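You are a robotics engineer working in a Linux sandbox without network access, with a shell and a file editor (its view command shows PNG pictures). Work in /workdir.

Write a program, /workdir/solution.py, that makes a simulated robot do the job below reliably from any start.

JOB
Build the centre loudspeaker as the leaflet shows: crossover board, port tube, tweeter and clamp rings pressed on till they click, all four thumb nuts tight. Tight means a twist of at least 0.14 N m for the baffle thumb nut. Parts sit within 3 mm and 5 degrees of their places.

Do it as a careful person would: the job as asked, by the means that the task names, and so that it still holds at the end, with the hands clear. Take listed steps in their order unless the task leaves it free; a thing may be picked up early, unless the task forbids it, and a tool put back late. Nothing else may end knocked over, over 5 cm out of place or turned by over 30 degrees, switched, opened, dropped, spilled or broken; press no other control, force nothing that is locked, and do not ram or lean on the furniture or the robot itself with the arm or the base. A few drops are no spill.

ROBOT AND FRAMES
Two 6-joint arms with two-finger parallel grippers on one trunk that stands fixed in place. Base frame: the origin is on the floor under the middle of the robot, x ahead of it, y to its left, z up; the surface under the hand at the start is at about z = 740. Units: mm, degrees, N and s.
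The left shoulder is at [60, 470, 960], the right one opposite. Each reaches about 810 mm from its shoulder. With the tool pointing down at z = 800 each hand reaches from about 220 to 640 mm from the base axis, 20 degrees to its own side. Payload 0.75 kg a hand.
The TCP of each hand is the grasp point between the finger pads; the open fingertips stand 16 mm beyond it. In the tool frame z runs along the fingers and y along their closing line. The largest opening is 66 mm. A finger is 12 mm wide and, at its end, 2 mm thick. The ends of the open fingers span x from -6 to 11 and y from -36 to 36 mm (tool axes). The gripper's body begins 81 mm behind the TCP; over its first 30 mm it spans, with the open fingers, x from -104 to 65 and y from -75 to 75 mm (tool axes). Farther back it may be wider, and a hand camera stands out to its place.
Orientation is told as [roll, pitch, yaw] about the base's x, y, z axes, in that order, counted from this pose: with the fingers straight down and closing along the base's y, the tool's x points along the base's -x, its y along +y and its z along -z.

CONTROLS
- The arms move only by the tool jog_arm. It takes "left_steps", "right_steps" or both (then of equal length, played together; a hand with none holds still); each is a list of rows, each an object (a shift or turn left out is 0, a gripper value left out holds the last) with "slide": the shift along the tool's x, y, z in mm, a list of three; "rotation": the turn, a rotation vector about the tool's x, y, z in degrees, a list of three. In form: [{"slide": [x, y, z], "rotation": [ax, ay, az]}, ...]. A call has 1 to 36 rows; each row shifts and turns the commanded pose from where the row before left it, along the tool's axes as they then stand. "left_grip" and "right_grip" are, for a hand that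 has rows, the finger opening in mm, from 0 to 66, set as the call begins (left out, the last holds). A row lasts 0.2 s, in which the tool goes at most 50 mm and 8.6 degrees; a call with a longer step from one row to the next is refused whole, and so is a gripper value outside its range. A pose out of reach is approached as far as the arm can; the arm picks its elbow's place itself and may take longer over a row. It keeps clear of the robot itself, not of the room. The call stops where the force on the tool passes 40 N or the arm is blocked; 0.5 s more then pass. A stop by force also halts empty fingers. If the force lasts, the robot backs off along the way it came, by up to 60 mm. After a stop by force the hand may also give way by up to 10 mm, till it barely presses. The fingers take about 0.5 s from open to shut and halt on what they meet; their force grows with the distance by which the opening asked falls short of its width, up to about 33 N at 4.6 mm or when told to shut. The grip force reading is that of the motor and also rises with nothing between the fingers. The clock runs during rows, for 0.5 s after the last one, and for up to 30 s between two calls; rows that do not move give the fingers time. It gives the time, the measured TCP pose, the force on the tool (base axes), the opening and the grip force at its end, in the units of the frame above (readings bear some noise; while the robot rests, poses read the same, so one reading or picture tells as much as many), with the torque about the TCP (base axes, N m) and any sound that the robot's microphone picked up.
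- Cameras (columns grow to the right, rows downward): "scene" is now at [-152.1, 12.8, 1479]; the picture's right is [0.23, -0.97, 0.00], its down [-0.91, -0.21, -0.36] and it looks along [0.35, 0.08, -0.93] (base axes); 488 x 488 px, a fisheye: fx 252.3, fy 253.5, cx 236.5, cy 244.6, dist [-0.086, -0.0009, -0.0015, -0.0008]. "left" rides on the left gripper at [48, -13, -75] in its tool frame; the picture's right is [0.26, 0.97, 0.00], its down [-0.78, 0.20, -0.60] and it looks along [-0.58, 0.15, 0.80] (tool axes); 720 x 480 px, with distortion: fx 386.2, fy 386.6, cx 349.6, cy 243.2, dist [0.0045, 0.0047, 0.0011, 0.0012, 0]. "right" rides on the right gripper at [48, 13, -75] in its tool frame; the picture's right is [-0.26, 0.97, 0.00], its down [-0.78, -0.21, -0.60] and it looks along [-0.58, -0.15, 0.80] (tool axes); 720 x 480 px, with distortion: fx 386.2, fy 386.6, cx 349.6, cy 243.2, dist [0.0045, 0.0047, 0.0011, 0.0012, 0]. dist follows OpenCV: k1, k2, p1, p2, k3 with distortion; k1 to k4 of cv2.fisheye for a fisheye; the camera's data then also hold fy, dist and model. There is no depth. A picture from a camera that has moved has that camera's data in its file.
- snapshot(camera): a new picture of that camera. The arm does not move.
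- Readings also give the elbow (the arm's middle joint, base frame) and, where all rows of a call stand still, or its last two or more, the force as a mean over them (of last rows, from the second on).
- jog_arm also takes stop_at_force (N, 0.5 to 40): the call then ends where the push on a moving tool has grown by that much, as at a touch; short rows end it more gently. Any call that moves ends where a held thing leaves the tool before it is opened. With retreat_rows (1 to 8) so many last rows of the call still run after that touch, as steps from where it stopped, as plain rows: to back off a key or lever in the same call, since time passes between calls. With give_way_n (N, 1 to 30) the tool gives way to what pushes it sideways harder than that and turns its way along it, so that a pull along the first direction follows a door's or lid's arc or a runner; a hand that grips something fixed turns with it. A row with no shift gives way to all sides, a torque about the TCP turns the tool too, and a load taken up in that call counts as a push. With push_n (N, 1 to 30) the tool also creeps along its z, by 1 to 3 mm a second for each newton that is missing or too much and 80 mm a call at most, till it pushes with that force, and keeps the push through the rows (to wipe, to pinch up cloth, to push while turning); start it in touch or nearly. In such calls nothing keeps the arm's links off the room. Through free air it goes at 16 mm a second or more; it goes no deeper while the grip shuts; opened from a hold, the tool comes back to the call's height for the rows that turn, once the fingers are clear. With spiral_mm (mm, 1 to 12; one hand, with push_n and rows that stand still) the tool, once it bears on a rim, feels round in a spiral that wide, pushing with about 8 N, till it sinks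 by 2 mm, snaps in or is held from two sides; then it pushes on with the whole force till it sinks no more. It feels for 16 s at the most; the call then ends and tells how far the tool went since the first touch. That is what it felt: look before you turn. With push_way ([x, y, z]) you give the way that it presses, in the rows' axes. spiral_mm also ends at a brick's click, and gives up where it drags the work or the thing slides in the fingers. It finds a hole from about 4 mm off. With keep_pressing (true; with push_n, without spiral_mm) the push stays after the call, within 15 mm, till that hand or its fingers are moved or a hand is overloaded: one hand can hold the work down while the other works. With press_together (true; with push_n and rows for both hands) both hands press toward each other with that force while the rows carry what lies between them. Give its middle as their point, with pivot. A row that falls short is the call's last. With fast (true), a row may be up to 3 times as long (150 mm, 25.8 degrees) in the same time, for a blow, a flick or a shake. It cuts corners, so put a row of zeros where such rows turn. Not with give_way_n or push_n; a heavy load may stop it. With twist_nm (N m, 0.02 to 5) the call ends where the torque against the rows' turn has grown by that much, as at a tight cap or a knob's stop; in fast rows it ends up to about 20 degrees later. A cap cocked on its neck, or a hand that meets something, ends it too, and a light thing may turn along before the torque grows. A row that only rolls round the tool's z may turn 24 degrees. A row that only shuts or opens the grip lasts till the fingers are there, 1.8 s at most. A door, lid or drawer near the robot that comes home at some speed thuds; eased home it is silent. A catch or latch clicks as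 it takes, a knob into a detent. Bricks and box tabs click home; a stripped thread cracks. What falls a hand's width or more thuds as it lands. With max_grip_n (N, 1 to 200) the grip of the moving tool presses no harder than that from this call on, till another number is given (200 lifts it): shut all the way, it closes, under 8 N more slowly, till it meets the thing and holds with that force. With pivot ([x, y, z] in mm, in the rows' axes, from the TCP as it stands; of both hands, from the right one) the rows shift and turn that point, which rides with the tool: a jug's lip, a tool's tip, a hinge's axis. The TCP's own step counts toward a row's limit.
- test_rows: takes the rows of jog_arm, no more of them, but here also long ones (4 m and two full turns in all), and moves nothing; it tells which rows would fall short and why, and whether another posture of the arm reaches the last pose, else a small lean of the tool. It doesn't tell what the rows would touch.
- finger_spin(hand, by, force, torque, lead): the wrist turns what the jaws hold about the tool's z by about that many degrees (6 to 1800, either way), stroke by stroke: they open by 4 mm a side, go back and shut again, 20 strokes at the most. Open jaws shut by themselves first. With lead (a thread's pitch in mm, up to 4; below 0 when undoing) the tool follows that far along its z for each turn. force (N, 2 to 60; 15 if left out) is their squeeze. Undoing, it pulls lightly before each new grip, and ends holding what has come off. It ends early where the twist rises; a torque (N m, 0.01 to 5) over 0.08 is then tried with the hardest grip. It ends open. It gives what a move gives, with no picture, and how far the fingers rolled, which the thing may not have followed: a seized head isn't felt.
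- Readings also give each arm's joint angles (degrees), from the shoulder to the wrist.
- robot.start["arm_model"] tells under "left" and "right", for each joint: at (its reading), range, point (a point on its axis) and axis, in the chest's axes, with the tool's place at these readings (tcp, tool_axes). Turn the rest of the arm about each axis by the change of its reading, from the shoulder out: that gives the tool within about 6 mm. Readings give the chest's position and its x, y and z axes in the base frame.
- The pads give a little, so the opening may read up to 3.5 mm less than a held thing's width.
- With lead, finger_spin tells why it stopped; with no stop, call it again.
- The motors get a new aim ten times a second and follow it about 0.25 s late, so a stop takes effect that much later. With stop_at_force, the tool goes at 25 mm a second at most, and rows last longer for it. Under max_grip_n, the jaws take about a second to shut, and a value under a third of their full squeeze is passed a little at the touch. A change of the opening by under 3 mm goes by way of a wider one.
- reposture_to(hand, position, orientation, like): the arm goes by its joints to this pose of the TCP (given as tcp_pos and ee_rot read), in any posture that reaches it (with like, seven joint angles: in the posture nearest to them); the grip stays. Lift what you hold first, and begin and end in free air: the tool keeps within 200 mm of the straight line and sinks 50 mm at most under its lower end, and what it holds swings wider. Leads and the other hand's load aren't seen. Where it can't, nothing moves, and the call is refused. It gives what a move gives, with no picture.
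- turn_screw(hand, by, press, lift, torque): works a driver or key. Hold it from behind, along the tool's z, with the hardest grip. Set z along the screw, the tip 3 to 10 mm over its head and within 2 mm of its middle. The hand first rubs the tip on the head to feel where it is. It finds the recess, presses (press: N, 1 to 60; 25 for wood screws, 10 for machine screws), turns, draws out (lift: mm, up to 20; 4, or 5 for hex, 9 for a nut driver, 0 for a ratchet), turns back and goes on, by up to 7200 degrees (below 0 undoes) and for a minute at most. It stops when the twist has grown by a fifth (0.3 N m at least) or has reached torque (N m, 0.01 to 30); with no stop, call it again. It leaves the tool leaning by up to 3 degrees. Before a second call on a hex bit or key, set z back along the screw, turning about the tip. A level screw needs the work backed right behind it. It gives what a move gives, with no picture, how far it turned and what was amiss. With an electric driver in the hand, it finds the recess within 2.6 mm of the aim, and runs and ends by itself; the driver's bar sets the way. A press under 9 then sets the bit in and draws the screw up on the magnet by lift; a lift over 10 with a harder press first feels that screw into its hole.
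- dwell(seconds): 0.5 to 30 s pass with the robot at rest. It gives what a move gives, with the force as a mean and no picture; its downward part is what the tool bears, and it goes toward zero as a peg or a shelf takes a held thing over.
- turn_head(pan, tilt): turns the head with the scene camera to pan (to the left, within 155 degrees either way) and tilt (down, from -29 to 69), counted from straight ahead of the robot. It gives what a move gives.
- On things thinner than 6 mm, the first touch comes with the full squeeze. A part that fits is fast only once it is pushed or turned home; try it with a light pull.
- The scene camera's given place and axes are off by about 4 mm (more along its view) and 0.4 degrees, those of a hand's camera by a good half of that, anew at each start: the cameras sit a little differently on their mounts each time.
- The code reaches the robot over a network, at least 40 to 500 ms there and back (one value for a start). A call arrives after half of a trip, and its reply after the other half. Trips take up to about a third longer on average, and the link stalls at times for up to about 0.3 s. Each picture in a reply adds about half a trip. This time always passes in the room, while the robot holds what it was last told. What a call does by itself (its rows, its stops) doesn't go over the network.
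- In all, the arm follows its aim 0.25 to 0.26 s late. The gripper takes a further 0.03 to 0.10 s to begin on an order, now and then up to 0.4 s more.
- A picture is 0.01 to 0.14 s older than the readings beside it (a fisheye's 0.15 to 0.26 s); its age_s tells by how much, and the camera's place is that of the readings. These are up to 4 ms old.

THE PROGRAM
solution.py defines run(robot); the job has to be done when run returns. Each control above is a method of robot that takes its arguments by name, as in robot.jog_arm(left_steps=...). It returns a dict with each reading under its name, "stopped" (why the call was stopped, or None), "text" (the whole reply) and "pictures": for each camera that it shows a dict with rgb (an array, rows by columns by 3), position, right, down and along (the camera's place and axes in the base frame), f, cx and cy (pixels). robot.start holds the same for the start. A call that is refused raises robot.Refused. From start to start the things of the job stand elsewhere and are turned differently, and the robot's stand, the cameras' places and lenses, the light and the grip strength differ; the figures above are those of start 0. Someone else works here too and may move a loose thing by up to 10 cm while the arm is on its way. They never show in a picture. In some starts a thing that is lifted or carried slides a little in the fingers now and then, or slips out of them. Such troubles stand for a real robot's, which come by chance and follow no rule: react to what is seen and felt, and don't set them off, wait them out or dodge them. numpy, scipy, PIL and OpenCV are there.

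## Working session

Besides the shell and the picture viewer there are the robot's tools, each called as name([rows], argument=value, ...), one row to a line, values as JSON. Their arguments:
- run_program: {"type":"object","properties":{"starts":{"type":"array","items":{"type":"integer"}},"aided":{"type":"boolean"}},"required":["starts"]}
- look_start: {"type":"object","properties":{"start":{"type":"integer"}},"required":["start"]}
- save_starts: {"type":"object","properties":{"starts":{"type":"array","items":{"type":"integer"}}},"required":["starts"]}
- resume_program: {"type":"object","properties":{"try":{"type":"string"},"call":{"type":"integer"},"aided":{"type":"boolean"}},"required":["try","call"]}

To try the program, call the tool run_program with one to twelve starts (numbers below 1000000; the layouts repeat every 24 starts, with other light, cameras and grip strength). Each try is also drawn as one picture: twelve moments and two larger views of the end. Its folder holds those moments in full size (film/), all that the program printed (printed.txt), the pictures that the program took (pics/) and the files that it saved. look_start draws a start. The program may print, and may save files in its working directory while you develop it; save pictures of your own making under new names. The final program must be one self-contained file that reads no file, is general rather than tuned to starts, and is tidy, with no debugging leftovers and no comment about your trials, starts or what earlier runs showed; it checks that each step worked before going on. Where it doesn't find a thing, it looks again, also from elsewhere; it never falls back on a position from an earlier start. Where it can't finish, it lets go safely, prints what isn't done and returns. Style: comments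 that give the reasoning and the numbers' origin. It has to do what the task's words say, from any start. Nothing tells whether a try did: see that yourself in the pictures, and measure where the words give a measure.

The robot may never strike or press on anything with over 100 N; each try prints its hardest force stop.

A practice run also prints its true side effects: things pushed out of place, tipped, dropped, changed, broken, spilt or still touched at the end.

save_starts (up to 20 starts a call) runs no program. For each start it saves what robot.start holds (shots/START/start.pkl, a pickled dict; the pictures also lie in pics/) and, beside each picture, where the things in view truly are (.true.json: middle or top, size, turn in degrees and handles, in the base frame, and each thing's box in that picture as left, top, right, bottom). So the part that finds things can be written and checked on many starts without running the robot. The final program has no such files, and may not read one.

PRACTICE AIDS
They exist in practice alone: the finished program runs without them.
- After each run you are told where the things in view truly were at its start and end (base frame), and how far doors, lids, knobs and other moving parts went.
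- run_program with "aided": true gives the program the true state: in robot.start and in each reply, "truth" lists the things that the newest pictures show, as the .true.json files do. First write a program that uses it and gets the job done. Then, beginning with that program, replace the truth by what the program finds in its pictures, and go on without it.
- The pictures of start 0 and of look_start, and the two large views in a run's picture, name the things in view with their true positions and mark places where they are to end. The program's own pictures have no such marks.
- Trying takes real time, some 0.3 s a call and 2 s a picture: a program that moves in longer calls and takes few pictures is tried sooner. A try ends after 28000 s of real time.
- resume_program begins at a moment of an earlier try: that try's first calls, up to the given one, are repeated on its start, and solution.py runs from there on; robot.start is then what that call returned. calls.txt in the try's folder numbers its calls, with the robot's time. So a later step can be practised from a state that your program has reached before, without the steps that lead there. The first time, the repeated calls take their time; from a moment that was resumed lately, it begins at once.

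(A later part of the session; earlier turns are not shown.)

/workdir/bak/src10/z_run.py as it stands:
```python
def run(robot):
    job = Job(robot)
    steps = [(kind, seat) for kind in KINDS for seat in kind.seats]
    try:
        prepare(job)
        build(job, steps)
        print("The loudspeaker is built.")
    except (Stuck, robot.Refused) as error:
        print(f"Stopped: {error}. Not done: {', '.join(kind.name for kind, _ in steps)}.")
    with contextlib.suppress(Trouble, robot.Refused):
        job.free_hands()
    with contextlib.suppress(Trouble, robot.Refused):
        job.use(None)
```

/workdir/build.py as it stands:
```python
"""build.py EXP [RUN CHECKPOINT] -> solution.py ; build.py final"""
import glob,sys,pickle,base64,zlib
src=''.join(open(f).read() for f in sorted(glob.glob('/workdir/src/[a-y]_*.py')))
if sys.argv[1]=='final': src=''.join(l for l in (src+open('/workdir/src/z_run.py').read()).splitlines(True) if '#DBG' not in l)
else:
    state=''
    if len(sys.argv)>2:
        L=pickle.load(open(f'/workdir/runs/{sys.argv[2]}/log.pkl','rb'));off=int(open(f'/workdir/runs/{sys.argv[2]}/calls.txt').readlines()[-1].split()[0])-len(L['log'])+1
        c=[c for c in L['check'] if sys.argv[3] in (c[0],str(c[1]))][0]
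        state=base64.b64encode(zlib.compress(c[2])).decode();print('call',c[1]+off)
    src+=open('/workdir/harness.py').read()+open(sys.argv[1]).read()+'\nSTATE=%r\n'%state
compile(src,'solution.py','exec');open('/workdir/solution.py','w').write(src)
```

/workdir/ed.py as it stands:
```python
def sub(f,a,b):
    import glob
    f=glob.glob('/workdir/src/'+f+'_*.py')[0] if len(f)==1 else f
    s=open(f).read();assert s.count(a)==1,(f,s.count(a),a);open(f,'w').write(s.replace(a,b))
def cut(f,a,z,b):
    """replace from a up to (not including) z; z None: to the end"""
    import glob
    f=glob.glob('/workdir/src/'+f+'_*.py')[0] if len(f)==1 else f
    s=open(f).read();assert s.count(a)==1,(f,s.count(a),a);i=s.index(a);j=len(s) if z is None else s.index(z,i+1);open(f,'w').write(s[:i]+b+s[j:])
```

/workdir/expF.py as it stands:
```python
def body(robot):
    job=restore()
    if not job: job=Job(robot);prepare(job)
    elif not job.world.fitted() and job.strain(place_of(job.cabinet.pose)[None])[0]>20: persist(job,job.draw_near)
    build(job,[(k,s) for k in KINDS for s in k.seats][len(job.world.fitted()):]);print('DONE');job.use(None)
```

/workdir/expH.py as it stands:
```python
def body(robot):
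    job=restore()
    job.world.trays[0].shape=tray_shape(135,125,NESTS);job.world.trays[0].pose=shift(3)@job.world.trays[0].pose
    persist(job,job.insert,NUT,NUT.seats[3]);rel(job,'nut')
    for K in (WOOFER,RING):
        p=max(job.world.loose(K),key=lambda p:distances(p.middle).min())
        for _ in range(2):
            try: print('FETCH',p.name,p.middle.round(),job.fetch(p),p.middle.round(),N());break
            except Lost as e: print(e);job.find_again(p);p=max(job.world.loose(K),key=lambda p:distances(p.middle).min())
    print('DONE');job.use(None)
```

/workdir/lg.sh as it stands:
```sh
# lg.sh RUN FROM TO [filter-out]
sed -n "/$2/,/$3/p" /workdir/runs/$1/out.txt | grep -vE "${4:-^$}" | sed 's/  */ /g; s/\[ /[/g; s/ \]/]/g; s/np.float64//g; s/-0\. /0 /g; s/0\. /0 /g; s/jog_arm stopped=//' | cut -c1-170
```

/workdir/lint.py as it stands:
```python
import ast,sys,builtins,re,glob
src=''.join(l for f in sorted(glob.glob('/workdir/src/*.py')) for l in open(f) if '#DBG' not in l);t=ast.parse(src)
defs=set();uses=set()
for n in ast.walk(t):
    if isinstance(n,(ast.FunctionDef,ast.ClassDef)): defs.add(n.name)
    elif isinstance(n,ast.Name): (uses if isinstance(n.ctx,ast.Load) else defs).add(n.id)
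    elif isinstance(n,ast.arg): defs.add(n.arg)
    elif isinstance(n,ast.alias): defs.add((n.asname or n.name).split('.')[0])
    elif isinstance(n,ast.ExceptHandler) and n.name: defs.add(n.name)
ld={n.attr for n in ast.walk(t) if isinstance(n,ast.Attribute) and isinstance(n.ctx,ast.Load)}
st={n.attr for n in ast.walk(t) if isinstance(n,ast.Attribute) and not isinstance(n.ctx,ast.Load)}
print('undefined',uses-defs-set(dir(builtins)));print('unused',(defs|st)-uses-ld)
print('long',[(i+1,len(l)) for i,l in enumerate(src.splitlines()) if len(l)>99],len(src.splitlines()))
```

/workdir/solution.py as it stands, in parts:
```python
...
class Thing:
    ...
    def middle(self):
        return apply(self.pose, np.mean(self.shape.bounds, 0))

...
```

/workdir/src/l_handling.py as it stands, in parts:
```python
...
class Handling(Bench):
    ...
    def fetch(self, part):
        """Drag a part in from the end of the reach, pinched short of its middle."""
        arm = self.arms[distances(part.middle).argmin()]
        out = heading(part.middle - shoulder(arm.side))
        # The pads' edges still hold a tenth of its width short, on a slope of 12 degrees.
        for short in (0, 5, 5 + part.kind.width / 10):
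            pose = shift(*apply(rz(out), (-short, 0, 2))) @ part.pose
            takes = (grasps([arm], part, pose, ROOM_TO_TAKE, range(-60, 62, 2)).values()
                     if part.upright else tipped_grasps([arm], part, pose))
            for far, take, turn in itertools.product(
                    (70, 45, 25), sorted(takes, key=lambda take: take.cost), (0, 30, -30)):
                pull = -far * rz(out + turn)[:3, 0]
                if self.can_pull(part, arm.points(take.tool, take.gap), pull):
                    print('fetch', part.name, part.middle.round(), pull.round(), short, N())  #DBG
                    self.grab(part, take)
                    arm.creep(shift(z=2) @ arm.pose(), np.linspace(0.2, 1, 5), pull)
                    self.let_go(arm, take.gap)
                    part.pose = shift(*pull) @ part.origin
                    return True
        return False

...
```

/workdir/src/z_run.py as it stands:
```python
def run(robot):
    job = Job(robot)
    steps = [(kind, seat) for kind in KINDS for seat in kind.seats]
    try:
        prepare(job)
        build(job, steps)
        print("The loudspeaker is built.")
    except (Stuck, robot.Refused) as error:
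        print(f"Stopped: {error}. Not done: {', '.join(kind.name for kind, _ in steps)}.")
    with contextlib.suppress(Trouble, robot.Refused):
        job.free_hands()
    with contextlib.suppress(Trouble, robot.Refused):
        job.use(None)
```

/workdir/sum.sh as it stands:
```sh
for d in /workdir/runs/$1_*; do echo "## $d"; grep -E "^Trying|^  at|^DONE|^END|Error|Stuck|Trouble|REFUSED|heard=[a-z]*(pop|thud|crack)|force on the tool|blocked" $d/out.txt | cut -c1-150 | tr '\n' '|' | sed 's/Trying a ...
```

```bash
cd /workdir && cat runs/031_start51/out.txt | sed 's/  */ /g' | cut -c1-160 | grep -v "^ File\|~~\|\^\^\| cab \|watch" | tail -12; sleep 200; diff <(sed 's/ [0-9]*s$//' tmp/t38.old) <(sed 's/ [0-9]*s$//' tmp/t38.out) | grep '^>' | cut -c1-200; wc -l tmp/t38.out
```

```text
fetch woofer [ 795. -355. 762.] [-69. -11. -0.] 10.4 0
 pick woofer right lean 50 gap 66.0 miss [0.5 0.4 0.7] 10
Traceback (most recent call last):
<run_path>.Trouble: the fingers did not get the woofer

END calls 13 MB 146 real 14 cpu 2
> 8 s0 RAKE [nut r0] [nut r44 180>90] [nut l44 90>0] RAKE RAKE [nut r20 90>65] [nut r30 53>0] [tube r0] [ring r30]
> 17 s1 [nut l38] [nut r10] [tweeter r44] [woofer r10] [woofer r30] [ring r38] [ring l30]
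> 18 s2 [board l38] [nut r0] [nut r20] [tube r20] [woofer r44] [ring r44] [ring l38]
> 21 s0 [nut l38] [tweeter r30] [tube r38] [woofer l38] [ring r30]
24 tmp/t38.out
```

```bash
cd /workdir && python3 - <<'E'
from ed import *
sub('l','''        # The pads' edges still hold a tenth of its width short, on a slope of 12 degrees.
        for short in (0, 5, 5 + part.kind.width / 10):''','''        # A round part is squeezed out unless the pads' corners get to its middle.
        for short in (0, 2.5, 5):''')
E
python3 build.py expH.py 028_start51 nut3 && sed -i 's/for short in (0, 2.5, 5):/for short in (5,):/; s/^    persist(job,job.insert,NUT.*//' solution.py
```

```text
call 982
```

resume_program(try="028_start51", call=982, aided=true)

```text
start 51: the program ran to its end; ended at 1768 s after 36 calls; force stops 0; side effects: none; picture: runs/032_start51/film.png
truly, at the start (base frame, mm): speaker cabinet middle [558.0, 21.0, 788.0], turned -111.0 degrees; window brace middle [508.0, 284.0, 778.0], turned 0.0 degrees; front baffle middle [476.0, 424.0, 762.0], turned 0.0 degrees; felt pad middle [420.0, 310.0, 757.0], turned -139.0 degrees; felt pad middle [401.0, 58.0, 751.0], turned -160.0 degrees; woofer middle [739.0, -408.0, 761.0], turned 111.0 degrees; woofer middle [464.0, -322.0, 767.0], turned 0.0 degrees; crossover board middle [698.0, 336.0, 751.0], turned -53.0 degrees; tweeter middle [328.0, -464.0, 752.0], turned -149.0 degrees; port tube middle [451.0, -506.0, 767.0], turned 131.0 degrees; clamp ring middle [659.0, -289.0, 746.0], turned 83.0 degrees; clamp ring middle [448.0, -222.0, 752.0], turned -102.0 degrees; baffle thumb nut middle [590.0, -259.0, 753.0], turned 5.0 degrees; baffle thumb nut middle [516.0, -210.0,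 753.0], turned 1.0 degrees; baffle thumb nut middle [419.0, -34.0, 747.0], turned -130.0 degrees; baffle thumb nut middle [416.0, -101.0, 747.0], turned 170.0 degrees
truly, at the end (base frame, mm): speaker cabinet middle [388.0, 38.0, 788.0], turned -111.0 degrees; window brace middle [413.0, 103.0, 781.0], turned 69.0 degrees; front baffle middle [387.0, 33.0, 819.0], turned -111.0 degrees; felt pad middle [400.0, 64.0, 760.0], turned -111.0 degrees; woofer middle [714.0, -346.0, 761.0], turned 116.0 degrees; woofer middle [464.0, -321.0, 767.0], turned 0.0 degrees; crossover board middle [375.0, 4.0, 765.0], turned -111.0 degrees; tweeter middle [328.0, -464.0, 752.0], turned -149.0 degrees; port tube middle [451.0, -506.0, 767.0], turned 131.0 degrees; clamp ring middle [643.0, -308.0, 746.0], turned 84.0 degrees; clamp ring middle [448.0, -221.0, 752.0], turned -102.0 degrees; baffle thumb nut middle [590.0, -259.0, 753.0], turned 5.0 degrees; baffle thumb nut middle [475.0, 142.0, 831.0], turned 75.0 degrees; baffle thumb nut middle [379.0, -108.0, 831.0], turned -161.0 degrees; orange plug middle [350.0, -621.0, 746.0], turned -175.0 degrees; orange plug middle [390.0, -621.0, 746.0], turned -80.0 degrees
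```

```bash
cd /workdir && cat runs/032_start51/out.txt | sed 's/  */ /g' | cut -c1-160 | grep -v "^ File\|~~\|\^\^\| cab \|watch" | tail -12
```

```text
fetch woofer [ 795. -355. 762.] [-69. -11. -0.] 5 0
 pick woofer right lean 50 gap 66.0 miss [ 0.1 -0.3 0.5] 10
FETCH woofer [ 795. -355. 762.] True [ 726. -366. 762.] 18
fetch clamp ring [ 660. -283. 746.] [-17. -18. -0.] 5 18
 pick clamp ring right lean 26 gap 66.0 miss [1. 0.5 1.3] 27
FETCH clamp ring [ 660. -283. 746.] True [ 643. -302. 747.] 35
DONE
END calls 36 MB 157 real 45 cpu 4
```

```bash
cd /workdir && python3 lint.py && python3 build.py expF.py
```

```text
undefined set()
unused {'_', 'run'}
long [] 3053
```

run_program(starts=[61,62,63,64,65,66,68,69,70,71,37,38], aided=true)

```text
start 61: the program ran to its end; ended at 2138 s after 1250 calls; force stops 1, the hardest at 40 N; side effects: none; picture: runs/033_start61/film.png
truly, at the start (base frame, mm): speaker cabinet middle [598.0, 119.0, 788.0], turned -93.0 degrees; window brace middle [522.0, 385.0, 778.0], turned -6.0 degrees; front baffle middle [504.0, 528.0, 762.0], turned -6.0 degrees; felt pad middle [420.0, 142.0, 751.0], turned 174.0 degrees; felt pad middle [336.0, 182.0, 751.0], turned -158.0 degrees; woofer middle [455.0, 40.0, 761.0], turned 120.0 degrees; woofer middle [312.0, -223.0, 761.0], turned -160.0 degrees; crossover board middle [583.0, 412.0, 757.0], turned 160.0 degrees; tweeter middle [361.0, -4.0, 752.0], turned 0.0 degrees; port tube middle [665.0, -212.0, 767.0], turned 9.0 degrees; clamp ring middle [504.0, -191.0, 752.0], turned 57.0 degrees; clamp ring middle [662.0, -344.0, 746.0], turned 16.0 degrees; baffle thumb nut middle [455.0, -335.0, 750.0], turned 19.0 degrees; baffle thumb nut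 middle [306.0, -1.0, 747.0], turned 76.0 degrees; baffle thumb nut middle [403.0, -359.0, 747.0], turned -129.0 degrees; baffle thumb nut middle [643.0, -158.0, 747.0], turned 47.0 degrees
truly, at the end (base frame, mm): speaker cabinet middle [351.0, 113.0, 788.0], turned -98.0 degrees; front baffle middle [350.0, 107.0, 819.0], turned -98.0 degrees; woofer middle [357.0, 153.0, 811.0], turned 53.0 degrees; woofer middle [340.0, 34.0, 811.0], turned 7.0 degrees; tweeter middle [348.0, 93.0, 821.0], turned 36.0 degrees; port tube middle [365.0, 210.0, 806.0], turned 46.0 degrees; clamp ring middle [357.0, 153.0, 830.0], turned 79.0 degrees; clamp ring middle [339.0, 34.0, 830.0], turned 52.0 degrees; baffle thumb nut middle [375.0, -32.0, 831.0], turned -103.0 degrees; baffle thumb nut middle [413.0, 234.0, 831.0], turned 153.0 degrees; orange plug middle [350.0, -521.0, 746.0], turned -175.0 degrees; orange plug middle [390.0, -521.0, 746.0], turned -80.0 degrees; red plug middle [424.0, -521.0, 746.0], turned -6.0 degrees; orange lead middle [370.0, -663.0, 742.0]; red plug middle [464.0, -521.0, 746.0], turned -144.0 degrees; red lead middle [444.0, -663.0, 742.0]

start 62: the program ran to its end; ended at 2232 s after 1193 calls; force stops 0; side effects: none; picture: runs/033_start62/film.png
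truly, at the start (base frame, mm): speaker cabinet middle [450.0, -30.0, 788.0], turned -90.0 degrees; window brace middle [472.0, 232.0, 778.0], turned -1.0 degrees; front baffle middle [441.0, 373.0, 762.0], turned -1.0 degrees; felt pad middle [330.0, 234.0, 757.0], turned -1.0 degrees; felt pad middle [405.0, 233.0, 757.0], turned -1.0 degrees; woofer middle [443.0, -329.0, 767.0], turned -132.0 degrees; woofer middle [417.0, -240.0, 767.0], turned -40.0 degrees; crossover board middle [290.0, 84.0, 751.0], turned -4.0 degrees; tweeter middle [403.0, -500.0, 752.0], turned 26.0 degrees; port tube middle [615.0, -493.0, 767.0], turned -123.0 degrees; clamp ring middle [289.0, -103.0, 746.0], turned -41.0 degrees; clamp ring middle [321.0, -414.0, 752.0], turned 126.0 degrees; baffle thumb nut middle [364.0, -108.0, 747.0], turned 2.0 degrees; baffle thumb nut middle [570.0, -384.0, 750.0], turned -86.0 degrees; baffle thumb nut middle [622.0, -347.0, 747.0], turned -138.0 degrees; speaker driver tray middle [420.0, -340.0, 746.0], turned -90.0 degrees
truly, at the end (base frame, mm): speaker cabinet middle [305.0, -25.0, 788.0], turned -93.0 degrees; window brace middle [309.0, 43.0, 781.0], turned 87.0 degrees; front baffle middle [305.0, -32.0, 819.0], turned -94.0 degrees; felt pad middle [308.0, 2.0, 760.0], turned 86.0 degrees; felt pad middle [300.0, -125.0, 760.0], turned 86.0 degrees; woofer middle [301.0, -106.0, 811.0], turned -88.0 degrees; woofer middle [308.0, 14.0, 811.0], turned -14.0 degrees; crossover board middle [303.0, -61.0, 765.0], turned -93.0 degrees; tweeter middle [304.0, -46.0, 821.0], turned 128.0 degrees; port tube middle [311.0, 72.0, 806.0], turned -111.0 degrees; clamp ring middle [300.0, -106.0, 830.0], turned -16.0 degrees; clamp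 ring middle [308.0, 14.0, 830.0], turned 167.0 degrees; baffle thumb nut middle [269.0, 105.0, 831.0], turned 17.0 degrees; baffle thumb nut middle [253.0, -162.0, 831.0], turned 94.0 degrees; baffle thumb nut middle [356.0, 100.0, 831.0], turned -86.0 degrees; baffle thumb nut middle [340.0, -167.0, 831.0], turned 180.0 degrees

start 63: the program ran to its end; ended at 2123 s after 1176 calls; force stops 0; side effects: none; picture: runs/033_start63/film.png
truly, at the start (base frame, mm): speaker cabinet middle [450.0, 70.0, 788.0], turned -90.0 degrees; window brace middle [449.0, 326.0, 778.0], turned 3.0 degrees; front baffle middle [410.0, 464.0, 762.0], turned 3.0 degrees; felt pad middle [308.0, 319.0, 757.0], turned 3.0 degrees; felt pad middle [382.0, 323.0, 757.0], turned 3.0 degrees; woofer middle [404.0, -147.0, 767.0], turned -138.0 degrees; woofer middle [460.0, -260.0, 767.0], turned 20.0 degrees; crossover board middle [335.0, 162.0, 751.0], turned 70.0 degrees; tweeter middle [330.0, -243.0, 758.0], turned 172.0 degrees; port tube middle [307.0, -427.0, 767.0], turned 77.0 degrees; clamp ring middle [387.0, -448.0, 746.0], turned 78.0 degrees; clamp ring middle [314.0, 8.0, 746.0], turned 129.0 degrees; baffle thumb nut middle [557.0, -39.0, 747.0], turned 134.0 degrees; baffle thumb nut middle [315.0, 94.0, 747.0], turned -15.0 degrees; speaker driver tray middle [420.0, -240.0, 746.0], turned -90.0 degrees; yellow plug middle [448.0, -571.0, 746.0], turned -175.0 degrees
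truly, at the end (base frame, mm): speaker cabinet middle [379.0, 77.0, 788.0], turned -97.0 degrees; front baffle middle [378.0, 71.0, 819.0], turned -97.0 degrees; woofer middle [383.0, 117.0, 811.0], turned -101.0 degrees; woofer middle [370.0, -2.0, 811.0], turned 43.0 degrees; tweeter middle [377.0, 57.0, 821.0], turned 91.0 degrees; port tube middle [391.0, 174.0, 806.0], turned 130.0 degrees; clamp ring middle [369.0, -3.0, 830.0], turned 131.0 degrees; clamp ring middle [384.0, 117.0, 830.0], turned -104.0 degrees; baffle thumb nut middle [350.0, 209.0, 831.0], turned -87.0 degrees; baffle thumb nut middle [438.0, 199.0, 831.0], turned 7.0 degrees; orange plug middle [300.0, -571.0, 746.0], turned -175.0 degrees; orange plug middle [340.0, -571.0, 746.0], turned -80.0 degrees; red plug middle [374.0, -571.0, 746.0], turned -6.0 degrees; red plug middle [414.0, -571.0, 746.0], turned -144.0 degrees; yellow plug middle [448.0, -571.0, 746.0], turned -175.0 degrees; orange lead middle [320.0, -713.0, 742.0]

start 64: the program ran to its end; ended at 2152 s after 1286 calls; force stops 0; side effects: none; picture: runs/033_start64/film.png
truly, at the start (base frame, mm): speaker cabinet middle [528.0, 61.0, 788.0], turned -86.0 degrees; window brace middle [507.0, 338.0, 778.0], turned 2.0 degrees; front baffle middle [469.0, 476.0, 762.0], turned 2.0 degrees; felt pad middle [334.0, 195.0, 751.0], turned -64.0 degrees; felt pad middle [398.0, 85.0, 751.0], turned -74.0 degrees; woofer middle [512.0, -156.0, 767.0], turned 13.0 degrees; woofer middle [714.0, -211.0, 761.0], turned -148.0 degrees; crossover board middle [575.0, 340.0, 757.0], turned -88.0 degrees; tweeter middle [600.0, -433.0, 752.0], turned 13.0 degrees; port tube middle [360.0, -310.0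, 773.0], turned -77.0 degrees; clamp ring middle [387.0, -234.0, 752.0], turned 123.0 degrees; clamp ring middle [501.0, -443.0, 746.0], turned -110.0 degrees; baffle thumb nut middle [354.0, -164.0, 753.0], turned -122.0 degrees; baffle thumb nut middle [428.0, 147.0, 747.0], turned -159.0 degrees; baffle thumb nut middle [411.0, -49.0, 747.0], turned 20.0 degrees; speaker driver tray middle [470.0, -240.0, 746.0], turned -90.0 degrees
truly, at the end (base frame, mm): speaker cabinet middle [347.0, 55.0, 788.0], turned -87.0 degrees; front baffle middle [348.0, 49.0, 819.0], turned -87.0 degrees; woofer middle [345.0, 94.0, 811.0], turned 149.0 degrees; woofer middle [352.0, -25.0, 811.0], turned -11.0 degrees; tweeter middle [349.0, 35.0, 822.0], turned 82.0 degrees; port tube middle [343.0, 152.0, 806.0], turned -15.0 degrees; clamp ring middle [346.0, 94.0, 830.0], turned 172.0 degrees; clamp ring middle [352.0, -25.0, 830.0], turned -46.0 degrees; baffle thumb nut middle [398.0, -82.0, 831.0], turned 19.0 degrees; orange plug middle [350.0, -571.0, 746.0], turned -175.0 degrees; orange plug middle [390.0, -571.0, 746.0], turned -80.0 degrees; red plug middle [424.0, -571.0, 746.0], turned -6.0 degrees; red plug middle [464.0, -571.0, 746.0], turned -144.0 degrees; orange lead middle [370.0, -713.0, 742.0]; yellow plug middle [498.0, -571.0, 746.0], turned -175.0 degrees; speaker panel tray middle [472.0, 401.0, 749.0], turned -88.0 degrees

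start 65: the program ran to its end; ended at 2175 s after 1202 calls; force stops 0; side effects: none; picture: runs/033_start65/film.png
truly, at the start (base frame, mm): speaker cabinet middle [387.0, 133.0, 788.0], turned 50.0 degrees; window brace middle [512.0, 380.0, 778.0], turned 0.0 degrees; front baffle middle [480.0, 520.0, 762.0], turned 0.0 degrees; felt pad middle [606.0, 242.0, 751.0], turned 51.0 degrees; felt pad middle [435.0, 397.0, 757.0], turned -110.0 degrees; woofer middle [691.0, -239.0, 761.0], turned -28.0 degrees; woofer middle [496.0, -372.0, 761.0], turned -124.0 degrees; crossover board middle [580.0, 380.0, 757.0], turned -90.0 degrees; tweeter middle [386.0, -353.0, 752.0], turned 75.0 degrees; port tube middle [288.0, -159.0, 767.0], turned 34.0 degrees; clamp ring middle [619.0, 136.0, 746.0], turned -40.0 degrees; clamp ring middle [492.0, -96.0, 752.0], turned 129.0 degrees; baffle thumb nut middle [559.0, -291.0, 753.0], turned -23.0 degrees; baffle thumb nut middle [568.0, -152.0, 753.0], turned -128.0 degrees; baffle thumb nut middle [600.0, 24.0, 747.0], turned -113.0 degrees; baffle thumb nut middle [379.0, -202.0, 753.0], turned 12.0 degrees
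truly, at the end (base frame, mm): speaker cabinet middle [406.0, 113.0, 788.0], turned 59.0 degrees; front baffle middle [410.0, 119.0, 819.0], turned 59.0 degrees; woofer middle [448.0, 182.0, 811.0], turned 90.0 degrees; woofer middle [386.0, 79.0, 811.0], turned 174.0 degrees; tweeter middle [417.0, 131.0, 821.0], turned -136.0 degrees; port tube middle [356.0, 30.0, 806.0], turned -73.0 degrees; clamp ring middle [386.0, 79.0, 830.0], turned -100.0 degrees; clamp ring middle [448.0, 182.0, 830.0], turned -158.0 degrees; baffle thumb nut middle [517.0, 210.0, 831.0], turned -100.0 degrees; baffle thumb nut middle [377.0, -19.0, 831.0], turned 5.0 degrees; orange plug middle [350.0, -521.0, 746.0], turned -175.0 degrees; orange plug middle [390.0, -521.0, 746.0], turned -80.0 degrees; red plug middle [424.0, -521.0, 746.0], turned -6.0 degrees; orange lead middle [370.0, -663.0, 742.0]; red plug middle [464.0, -521.0, 746.0], turned -144.0 degrees; yellow plug middle [498.0, -521.0, 746.0], turned -175.0 degrees

start 66: the program ran to its end; ended at 2474 s after 1355 calls; force stops 0; side effects: none; picture: runs/033_start66/film.png
truly, at the start (base frame, mm): speaker cabinet middle [546.0, -36.0, 788.0], turned -9.0 degrees; window brace middle [562.0, 280.0, 778.0], turned 0.0 degrees; front baffle middle [530.0, 420.0, 762.0], turned 0.0 degrees; felt pad middle [420.0, 280.0, 757.0], turned 0.0 degrees; felt pad middle [419.0, 130.0, 751.0], turned -43.0 degrees; woofer middle [605.0, -212.0, 767.0], turned -90.0 degrees; woofer middle [362.0, -376.0, 761.0], turned -49.0 degrees; crossover board middle [646.0, 117.0, 751.0], turned -9.0 degrees; tweeter middle [678.0, -330.0, 752.0], turned -28.0 degrees; port tube middle [691.0, -474.0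, 767.0], turned 118.0 degrees; clamp ring middle [515.0, -212.0, 752.0], turned -90.0 degrees; clamp ring middle [515.0, -300.0, 752.0], turned -90.0 degrees; baffle thumb nut middle [469.0, -474.0, 747.0], turned -119.0 degrees; baffle thumb nut middle [445.0, -220.0, 753.0], turned 175.0 degrees; baffle thumb nut middle [617.0, -401.0, 753.0], turned -180.0 degrees; speaker driver tray middle [520.0, -290.0, 746.0], turned -90.0 degrees
truly, at the end (base frame, mm): speaker cabinet middle [406.0, 54.0, 788.0], turned -94.0 degrees; front baffle middle [406.0, 47.0, 819.0], turned -94.0 degrees; woofer middle [410.0, 93.0, 811.0], turned -139.0 degrees; woofer middle [401.0, -26.0, 811.0], turned -8.0 degrees; tweeter middle [405.0, 33.0, 821.0], turned 13.0 degrees; port tube middle [414.0, 151.0, 806.0], turned -156.0 degrees; clamp ring middle [409.0, 93.0, 830.0], turned -168.0 degrees; clamp ring middle [401.0, -27.0, 830.0], turned -49.0 degrees; baffle thumb nut middle [459.0, 178.0, 831.0], turned 56.0 degrees; orange plug middle [400.0, -621.0, 746.0], turned -175.0 degrees; orange plug middle [440.0, -621.0, 746.0], turned -80.0 degrees; red plug middle [474.0, -621.0, 746.0], turned -6.0 degrees; blue gig t-shirt middle [492.0, 749.0, 793.0], its own corners (two of the hem, then the upper outer ends) [[582.0, 719.0, 742.0], [537.0, 737.0, 741.0], [568.0, 809.0, 755.0], [570.0, 787.0, 742.0]], the middle of its top edge [450.0, 748.0, 838.0], 10% lying open; red plug middle [514.0, -621.0, 746.0], turned -144.0 degrees; orange lead middle [420.0, -763.0, 742.0]; yellow plug middle [548.0, -621.0, 746.0], turned -175.0 degrees

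start 68: the program ran to its end; ended at 2093 s after 1167 calls; force stops 0; side effects: none; picture: runs/033_start68/film.png
truly, at the start (base frame, mm): speaker cabinet middle [450.0, 20.0, 788.0], turned -90.0 degrees; window brace middle [462.0, 280.0, 778.0], turned 0.0 degrees; front baffle middle [430.0, 420.0, 762.0], turned 0.0 degrees; felt pad middle [333.0, 103.0, 751.0], turned 39.0 degrees; felt pad middle [527.0, 279.0, 757.0], turned -113.0 degrees; woofer middle [420.0, -193.0, 767.0], turned -85.0 degrees; woofer middle [336.0, -100.0, 761.0], turned -60.0 degrees; crossover board middle [624.0, 278.0, 751.0], turned -179.0 degrees; tweeter middle [635.0, -429.0, 752.0], turned 28.0 degrees; port tube middle [373.0, -318.0, 773.0], turned -58.0 degrees; clamp ring middle [470.0, -485.0, 746.0], turned -26.0 degrees; clamp ring middle [571.0, -75.0, 746.0], turned -44.0 degrees; baffle thumb nut middle [593.0, 45.0, 747.0], turned 148.0 degrees; baffle thumb nut middle [638.0, -262.0, 747.0], turned 27.0 degrees; baffle thumb nut middle [575.0, -301.0, 747.0], turned 25.0 degrees; speaker driver tray middle [420.0, -290.0, 746.0], turned -90.0 degrees
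truly, at the end (base frame, mm): speaker cabinet middle [328.0, 64.0, 788.0], turned -94.0 degrees; front baffle middle [327.0, 57.0, 819.0], turned -94.0 degrees; woofer middle [323.0, -16.0, 811.0], turned -74.0 degrees; woofer middle [330.0, 103.0, 811.0], turned -136.0 degrees; tweeter middle [326.0, 43.0, 821.0], turned 85.0 degrees; port tube middle [334.0, 161.0, 806.0], turned 12.0 degrees; clamp ring middle [323.0, -17.0, 830.0], turned 30.0 degrees; clamp ring middle [330.0, 103.0, 830.0], turned 29.0 degrees; baffle thumb nut middle [363.0, -79.0, 831.0], turned 77.0 degrees; baffle thumb nut middle [381.0, 188.0, 831.0], turned 77.0 degrees; orange plug middle [300.0, -621.0, 746.0], turned -175.0 degrees; orange plug middle [340.0, -621.0, 746.0], turned -80.0 degrees; red plug middle [374.0, -621.0, 746.0], turned -6.0 degrees; red plug middle [414.0, -621.0, 746.0], turned -144.0 degrees; blue gig t-shirt middle [392.0, 749.0, 793.0], its own corners (two of the hem, then the upper outer ends) [[481.0, 719.0, 742.0], [437.0, 737.0, 741.0], [468.0, 809.0, 755.0], [470.0, 787.0, 742.0]], the middle of its top edge [350.0, 748.0, 838.0], 10% lying open; yellow plug middle [448.0, -621.0, 746.0], turned -175.0 degrees

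start 69: the program ran to its end; ended at 2178 s after 1315 calls; force stops 0; side effects: none; picture: runs/033_start69/film.png
truly, at the start (base frame, mm): speaker cabinet middle [549.0, 154.0, 788.0], turned -93.0 degrees; window brace middle [522.0, 431.0, 778.0], turned 1.0 degrees; front baffle middle [488.0, 570.0, 762.0], turned 1.0 degrees; felt pad middle [380.0, 428.0, 757.0], turned 1.0 degrees; felt pad middle [397.0, 233.0, 751.0], turned -87.0 degrees; woofer middle [313.0, -64.0, 761.0], turned 122.0 degrees; woofer middle [483.0, -73.0, 767.0], turned -123.0 degrees; crossover board middle [467.0, 427.0, 757.0], turned -72.0 degrees; tweeter middle [368.0, -187.0, 758.0], turned 180.0 degrees; port tube middle [623.0, -165.0, 767.0], turned -102.0 degrees; clamp ring middle [690.0, -260.0, 746.0], turned 9.0 degrees; clamp ring middle [372.0, 46.0, 746.0], turned -93.0 degrees; baffle thumb nut middle [429.0, -164.0, 753.0], turned -32.0 degrees; baffle thumb nut middle [443.0, 164.0, 747.0], turned 60.0 degrees; baffle thumb nut middle [392.0, -303.0, 747.0], turned 173.0 degrees; baffle thumb nut middle [374.0, 105.0, 747.0], turned 81.0 degrees
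truly, at the end (base frame, mm): speaker cabinet middle [367.0, 189.0, 788.0], turned -96.0 degrees; front baffle middle [366.0, 183.0, 819.0], turned -96.0 degrees; woofer middle [371.0, 229.0, 811.0], turned -48.0 degrees; woofer middle [358.0, 110.0, 811.0], turned 140.0 degrees; tweeter middle [364.0, 169.0, 821.0], turned 115.0 degrees; port tube middle [376.0, 287.0, 806.0], turned -8.0 degrees; clamp ring middle [358.0, 110.0, 830.0], turned -139.0 degrees; clamp ring middle [370.0, 229.0, 830.0], turned 72.0 degrees; baffle thumb nut middle [397.0, 46.0, 831.0], turned -87.0 degrees; orange plug middle [350.0, -471.0, 746.0], turned -175.0 degrees; orange plug middle [390.0, -471.0, 746.0], turned -80.0 degrees; orange lead middle [370.0, -613.0, 742.0]; red plug middle [424.0, -471.0, 746.0], turned -6.0 degrees; red lead middle [444.0, -613.0, 742.0]; red plug middle [464.0, -471.0, 746.0], turned -144.0 degrees; speaker panel tray middle [489.0, 495.0, 749.0], turned -89.0 degrees

start 70: the program ran to its end; ended at 2366 s after 1247 calls; force stops 0; side effects: none; picture: runs/033_start70/film.png
truly, at the start (base frame, mm): speaker cabinet middle [487.0, 12.0, 788.0], turned -88.0 degrees; window brace middle [480.0, 285.0, 778.0], turned 0.0 degrees; front baffle middle [448.0, 425.0, 762.0], turned 0.0 degrees; felt pad middle [353.0, 94.0, 751.0], turned 37.0 degrees; felt pad middle [366.0, 275.0, 757.0], turned -136.0 degrees; woofer middle [610.0, -100.0, 761.0], turned -161.0 degrees; woofer middle [336.0, -143.0, 761.0], turned -66.0 degrees; crossover board middle [612.0, 23.0, 751.0], turned 130.0 degrees; tweeter middle [303.0, -345.0, 752.0], turned -163.0 degrees; port tube middle [438.0, -311.0, 773.0], turned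 150.0 degrees; clamp ring middle [549.0, -515.0, 746.0], turned -63.0 degrees; clamp ring middle [355.0, -504.0, 746.0], turned -80.0 degrees; baffle thumb nut middle [475.0, -219.0, 753.0], turned 79.0 degrees; baffle thumb nut middle [594.0, -285.0, 753.0], turned 161.0 degrees; baffle thumb nut middle [351.0, -9.0, 747.0], turned 46.0 degrees; baffle thumb nut middle [594.0, -390.0, 753.0], turned 107.0 degrees
truly, at the end (base frame, mm): speaker cabinet middle [351.0, 56.0, 788.0], turned -92.0 degrees; front baffle middle [351.0, 49.0, 819.0], turned -92.0 degrees; woofer middle [349.0, -25.0, 811.0], turned -89.0 degrees; woofer middle [353.0, 95.0, 811.0], turned -38.0 degrees; tweeter middle [351.0, 35.0, 821.0], turned 30.0 degrees; port tube middle [355.0, 153.0, 806.0], turned -152.0 degrees; clamp ring middle [348.0, -25.0, 830.0], turned -5.0 degrees; clamp ring middle [353.0, 95.0, 830.0], turned -7.0 degrees; baffle thumb nut middle [389.0, -86.0, 831.0], turned -50.0 degrees; orange plug middle [350.0, -621.0, 746.0], turned -175.0 degrees; orange plug middle [390.0, -621.0, 746.0], turned -80.0 degrees; red plug middle [424.0, -621.0, 746.0], turned -6.0 degrees; red plug middle [464.0, -621.0, 746.0], turned -144.0 degrees; blue gig t-shirt middle [442.0, 749.0, 793.0], its own corners (two of the hem, then the upper outer ends) [[532.0, 719.0, 742.0], [487.0, 737.0, 741.0], [518.0, 809.0, 755.0], [520.0, 787.0, 742.0]], the middle of its top edge [400.0, 748.0, 838.0], 10% lying open; yellow plug middle [498.0, -621.0, 746.0], turned -175.0 degrees; orange lead middle [370.0, -763.0, 742.0]

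start 71: the program ran to its end; ended at 2167 s after 1247 calls; force stops 0; side effects: none; picture: runs/033_start71/film.png
truly, at the start (base frame, mm): speaker cabinet middle [492.0, 33.0, 788.0], turned 8.0 degrees; window brace middle [512.0, 285.0, 778.0], turned 1.0 degrees; front baffle middle [477.0, 424.0, 762.0], turned 1.0 degrees; felt pad middle [370.0, 282.0, 757.0], turned 1.0 degrees; felt pad middle [393.0, 162.0, 751.0], turned -115.0 degrees; woofer middle [555.0, -212.0, 767.0], turned -90.0 degrees; woofer middle [452.0, -339.0, 767.0], turned 156.0 degrees; crossover board middle [580.0, 286.0, 757.0], turned -89.0 degrees; tweeter middle [463.0, -471.0, 752.0], turned 40.0 degrees; port tube middle [375.0, -269.0, 773.0], turned 35.0 degrees; clamp ring middle [402.0, -106.0, 746.0], turned -20.0 degrees; clamp ring middle [735.0, -288.0, 746.0], turned -148.0 degrees; baffle thumb nut middle [640.0, -455.0, 747.0], turned 82.0 degrees; baffle thumb nut middle [535.0, -103.0, 747.0], turned -172.0 degrees; speaker driver tray middle [470.0, -290.0, 746.0], turned -90.0 degrees; speaker panel tray middle [478.0, 349.0, 749.0], turned -89.0 degrees
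truly, at the end (base frame, mm): speaker cabinet middle [355.0, 7.0, 788.0], turned -84.0 degrees; front baffle middle [356.0, 1.0, 819.0], turned -84.0 degrees; felt pad middle [352.0, 35.0, 760.0], turned 96.0 degrees; woofer middle [364.0, -72.0, 811.0], turned -69.0 degrees; woofer middle [351.0, 46.0, 811.0], turned 120.0 degrees; crossover board middle [359.0, -28.0, 765.0], turned -84.0 degrees; tweeter middle [358.0, -13.0, 821.0], turned 91.0 degrees; port tube middle [345.0, 104.0, 806.0], turned 84.0 degrees; clamp ring middle [351.0, 47.0, 830.0], turned -165.0 degrees; clamp ring middle [364.0, -73.0, 830.0], turned -7.0 degrees; baffle thumb nut middle [414.0, -127.0, 831.0], turned 110.0 degrees; baffle thumb nut middle [384.0, 139.0, 831.0], turned 89.0 degrees; orange plug middle [350.0, -621.0, 746.0], turned -175.0 degrees; orange plug middle [390.0, -621.0, 746.0], turned -80.0 degrees; red plug middle [424.0, -621.0, 746.0], turned -6.0 degrees; red plug middle [464.0, -621.0, 746.0], turned -144.0 degrees

start 37: the program ran to its end; ended at 3056 s after 1451 calls; force stops 0; side effects: none; picture: runs/033_start37/film.png
truly, at the start (base frame, mm): speaker cabinet middle [598.0, 119.0, 788.0], turned -93.0 degrees; window brace middle [522.0, 386.0, 778.0], turned -6.0 degrees; front baffle middle [504.0, 528.0, 762.0], turned -6.0 degrees; felt pad middle [420.0, 142.0, 751.0], turned 174.0 degrees; felt pad middle [336.0, 182.0, 751.0], turned -158.0 degrees; woofer middle [455.0, 40.0, 761.0], turned 120.0 degrees; woofer middle [312.0, -223.0, 761.0], turned -160.0 degrees; crossover board middle [583.0, 413.0, 757.0], turned 160.0 degrees; tweeter middle [361.0, -4.0, 752.0], turned 0.0 degrees; port tube middle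 [665.0, -212.0, 767.0], turned 9.0 degrees; clamp ring middle [504.0, -191.0, 752.0], turned 57.0 degrees; clamp ring middle [662.0, -343.0, 746.0], turned 16.0 degrees; baffle thumb nut middle [455.0, -335.0, 750.0], turned 19.0 degrees; baffle thumb nut middle [306.0, -1.0, 747.0], turned 76.0 degrees; baffle thumb nut middle [403.0, -359.0, 747.0], turned -129.0 degrees; baffle thumb nut middle [643.0, -158.0, 747.0], turned 47.0 degrees
truly, at the end (base frame, mm): speaker cabinet middle [357.0, 180.0, 788.0], turned -99.0 degrees; front baffle middle [356.0, 174.0, 819.0], turned -99.0 degrees; woofer middle [364.0, 219.0, 811.0], turned 140.0 degrees; woofer middle [344.0, 101.0, 811.0], turned 141.0 degrees; tweeter middle [354.0, 160.0, 821.0], turned 39.0 degrees; port tube middle [373.0, 277.0, 806.0], turned 156.0 degrees; clamp ring middle [364.0, 220.0, 830.0], turned 94.0 degrees; clamp ring middle [345.0, 101.0, 830.0], turned -132.0 degrees; baffle thumb nut middle [292.0, 49.0, 831.0], turned 135.0 degrees; baffle thumb nut middle [379.0, 35.0, 831.0], turned 60.0 degrees; orange plug middle [350.0, -521.0, 746.0], turned -175.0 degrees; orange plug middle [390.0, -521.0, 746.0], turned -80.0 degrees; red plug middle [424.0, -521.0, 746.0], turned -6.0 degrees; orange lead middle [370.0, -663.0, 742.0]; red plug middle [464.0, -521.0, 746.0], turned -144.0 degrees; red lead middle [444.0, -663.0, 742.0]

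start 38: the program ran to its end; ended at 2513 s after 1160 calls; force stops 0; side effects: none; picture: runs/033_start38/film.png
truly, at the start (base frame, mm): speaker cabinet middle [450.0, -30.0, 788.0], turned -90.0 degrees; window brace middle [472.0, 232.0, 778.0], turned -1.0 degrees; front baffle middle [441.0, 373.0, 762.0], turned -1.0 degrees; felt pad middle [330.0, 234.0, 757.0], turned -1.0 degrees; felt pad middle [405.0, 233.0, 757.0], turned -1.0 degrees; woofer middle [443.0, -329.0, 767.0], turned -132.0 degrees; woofer middle [417.0, -240.0, 767.0], turned -40.0 degrees; crossover board middle [290.0, 84.0, 751.0], turned -4.0 degrees; tweeter middle [403.0, -500.0, 752.0], turned 26.0 degrees; port tube middle [615.0, -493.0, 767.0], turned -123.0 degrees; clamp ring middle [289.0, -103.0, 746.0], turned -41.0 degrees; clamp ring middle [321.0, -414.0, 752.0], turned 126.0 degrees; baffle thumb nut middle [364.0, -108.0, 747.0], turned 2.0 degrees; baffle thumb nut middle [570.0, -384.0, 750.0], turned -86.0 degrees; baffle thumb nut middle [622.0, -347.0, 747.0], turned -138.0 degrees; baffle thumb nut middle [328.0, -529.0, 747.0], turned 138.0 degrees
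truly, at the end (base frame, mm): speaker cabinet middle [313.0, 7.0, 788.0], turned -90.0 degrees; front baffle middle [314.0, 0.0, 819.0], turned -90.0 degrees; felt pad middle [315.0, 35.0, 760.0], turned 90.0 degrees; woofer middle [314.0, -74.0, 811.0], turned -86.0 degrees; woofer middle [314.0, 46.0, 811.0], turned -100.0 degrees; crossover board middle [314.0, -29.0, 765.0], turned -90.0 degrees; tweeter middle [314.0, -14.0, 821.0], turned 132.0 degrees; port tube middle [313.0, 104.0, 806.0], turned -63.0 degrees; clamp ring middle [314.0, -74.0, 830.0], turned -13.0 degrees; clamp ring middle [314.0, 46.0, 830.0], turned -98.0 degrees; baffle thumb nut middle [356.0, 135.0, 831.0], turned -82.0 degrees; baffle thumb nut middle [358.0, -133.0, 831.0], turned 129.0 degrees; blue gig t-shirt middle [392.0, 699.0, 793.0], its own corners (two of the hem, then the upper outer ends) [[482.0, 669.0, 742.0], [437.0, 687.0, 741.0], [468.0, 759.0, 755.0], [470.0, 737.0, 742.0]], the middle of its top edge [350.0, 698.0, 838.0], 10% lying open; orange plug middle [300.0, -671.0, 746.0], turned -175.0 degrees; orange plug middle [340.0, -671.0, 746.0], turned -80.0 degrees; red plug middle [374.0, -671.0, 746.0], turned -6.0 degrees
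```

```bash
cd /workdir; cat > s2.sh <<'E'
sh /workdir/sum.sh $1 ${2:-600} | grep -v "^$" | sed 's/END calls//; s/MB.*//' | paste -sd' ' | sed 's/## .workdir.runs./\n/g'
E
sh s2.sh 033
```

```text
033_start37 the thumb nut sits askew in the fingers. @ 790|the thumb nut slipped out of the fingers. @ 791|DONE| 1451  STEP clamp ring 1403 
033_start38 DONE| 1160  STEP clamp ring 1127 
033_start61 the thumb nut is not between the fingers. @ 979|  [1165] jog_arm stopped=stopped in row 6 (right hand): the force on the tool passed its limit at 40 N (the readings are from after the heard=None|DONE| 1250  STEP clamp ring 1216 
033_start62 DONE| 1193  STEP clamp ring 1167 
033_start63 the felt pad is no longer where it lay. @ 237|DONE| 1176  STEP clamp ring 1142 
033_start64   [1242] jog_arm stopped=None heard=pop|DONE| 1286  STEP clamp ring 1253 
033_start65 the thumb nut is no longer where it lay. @ 764|the thumb nut is not between the fingers. @ 862|the thumb nut is not between the fingers. @ 933|DONE| 1202  STEP clamp ring 1158 
033_start66 the fingers did not get the clamp ring. @ 1249|DONE| 1355  STEP clamp ring 1320 
033_start68 the thumb nut is no longer where it lay. @ 135|DONE| 1167  STEP clamp ring 1141 
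033_start69 the clamp ring does not click. @ 1279|DONE| 1315  STEP clamp ring 1197 
033_start70 DONE| 1247  STEP clamp ring 1214 
033_start71 the woofer is no longer where it lay. @ 1098|DONE| 1247  STEP clamp ring 1194
```

```bash
cd /workdir && sh lg.sh 033_start64 "STEP tweeter" "checkpoint tweeter" "cab |watch|hold" | cut -c1-110 | tail -12; echo; sh lg.sh 033_start69 "STEP clamp ring 1197" "DONE" "cab |watch|hold" | cut -c1-100 | awk '!/press/ || /press 18/' | tail -42; echo; grep -B3 -A3 "\[1165\]" runs/033_start61/out.txt | sed 's/  */ /g' | cut -c1-110
```

```text
STEP tweeter 1001
 pick tweeter right lean 10 gap 60.6 miss [0.6 0.5 0.3] 1010
 over 2.5 [0.1 0 19.3 0 -0.1 -0.]
 lower 4.5 [-0.7 0.9 13.8 0.3 0.5 0.] [1. 4. 15.] 1022
 over 2.5 [0.4 -0.4 17.2 0 0 -0.]
 lower 4.5 [0.1 0 5.7 0.1 0.1 -0.1] [3. 6. 5.] 1030
 seen 0.98 113 [-0.4 0.1 -0.2 0.2 0 0.] 1034
 [1039] None heard=snap
 touch [1. 0.5 0.5] [4. 6. 6.] 1039
 seen 1.00 114 [-0.1 0.3 -0.5 0.1 0 0.] 1042
 TRUE tweeter [([15.1, 0.9, 81.0], [68.0, 93.0], 0, 163)]
== checkpoint tweeter1 call 1042 real 2178

STEP clamp ring 1197
carry clamp ring [688. -258. 746.] 0 -> [380 -62. 746.] 0 1197
 pick clamp ring right lean 30 gap 66.0 miss [0.2 0.7 1.] 1207
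 pick clamp ring left lean 20 gap 66.0 miss [0.1 0.1 1.1] 1227
 over 3 [-0.3 0.4 10.3 0.1 -0.1 -0.1]
 lower 2 [-0.3 1. 8. 0.1 0.1 -0.3] [0 -2. 12.] 1238
 feel [-0.6 -2.2 3.4 3.2 -0.4 -0.4] [-3. 4. 8.] 1239
 seen 0.78 130 [-2.1 -3.2 5.2 1.4 -0.8 0.] 1243
 touch [0.4 -0.2 2.1] [-1. -1. 11.] 1248
 press 18.0 [67.3 -1.8 105.] [-1. -1. 24.] 50.6
 touch [0.8 -0.4 1.9] [-1. 0 11.] 1260
 press 18.0 [67.4 -3.4 104.7] [0 1. 25.] 51.1
 touch [0.9 -0.8 1.9] [-7. 10 9.] 1272
 press 18.0 [69. 1. 105.1] [-1. -1. 24.] 50.9
Trying again: the clamp ring does not click.
 at 1279
 pick clamp ring left lean 15 gap 66.0 miss [0.3 -0.3 -0.3] 1288
 over 2.5 [-0.4 0.3 9.6 -0.1 -0.1 -0.1]
 lower 2 [-0.2 1.4 8. 0.2 -0.1 0.2] [-2. 5. 9.] 1301
 [1302] stopped in row 2 (left hand): it sank and bears again, or is held from two sides; the comman
 feel [1. -0.3 -0.3 0.4 -0.5 0.2] [-1. 0 3.] 1302
 seen 1.00 167 [-0.1 0.2 0.4 -0.2 -0.1 0.] 1306
 [1311] None heard=snap
 touch [0 -0.7 -0.5] [1. -1. 7.] 1311
 seen 1.00 167 [-0.1 0.2 -0.2 -0.2 -0.2 0.] 1314
 TRUE ring [([73.5, -0.7, 90.0], [84.0, 96.0], 0, -43), ([-46.1, -1.2, 90.0], [84.0, 96.0], 0, 168)]
== checkpoint ring2 call 1314 real 2587
DONE

STEP clamp ring 1161
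carry clamp ring [ 505. -189. 753.] 0 -> [470. 50. 740.] 0 1161
 watch 0.85 153 [ 0.3 -2.1 -0.5 -0. ] 1163
 [1165] jog_arm stopped=stopped in row 6 (right hand): the force on the tool passed its limit at 40 N (the rea
 watch 0.89 146 [-0.1 0.2 -0.2 -0. ] 1166
 pick clamp ring right lean 38 gap 66.0 miss [ 0.9 0.3 -0.3] 1170
 hold 0.36 0.79 118 gap 58.5 [ 0.5 -0.1 0.4 -0.1 0.5 -0.1] 1173
```

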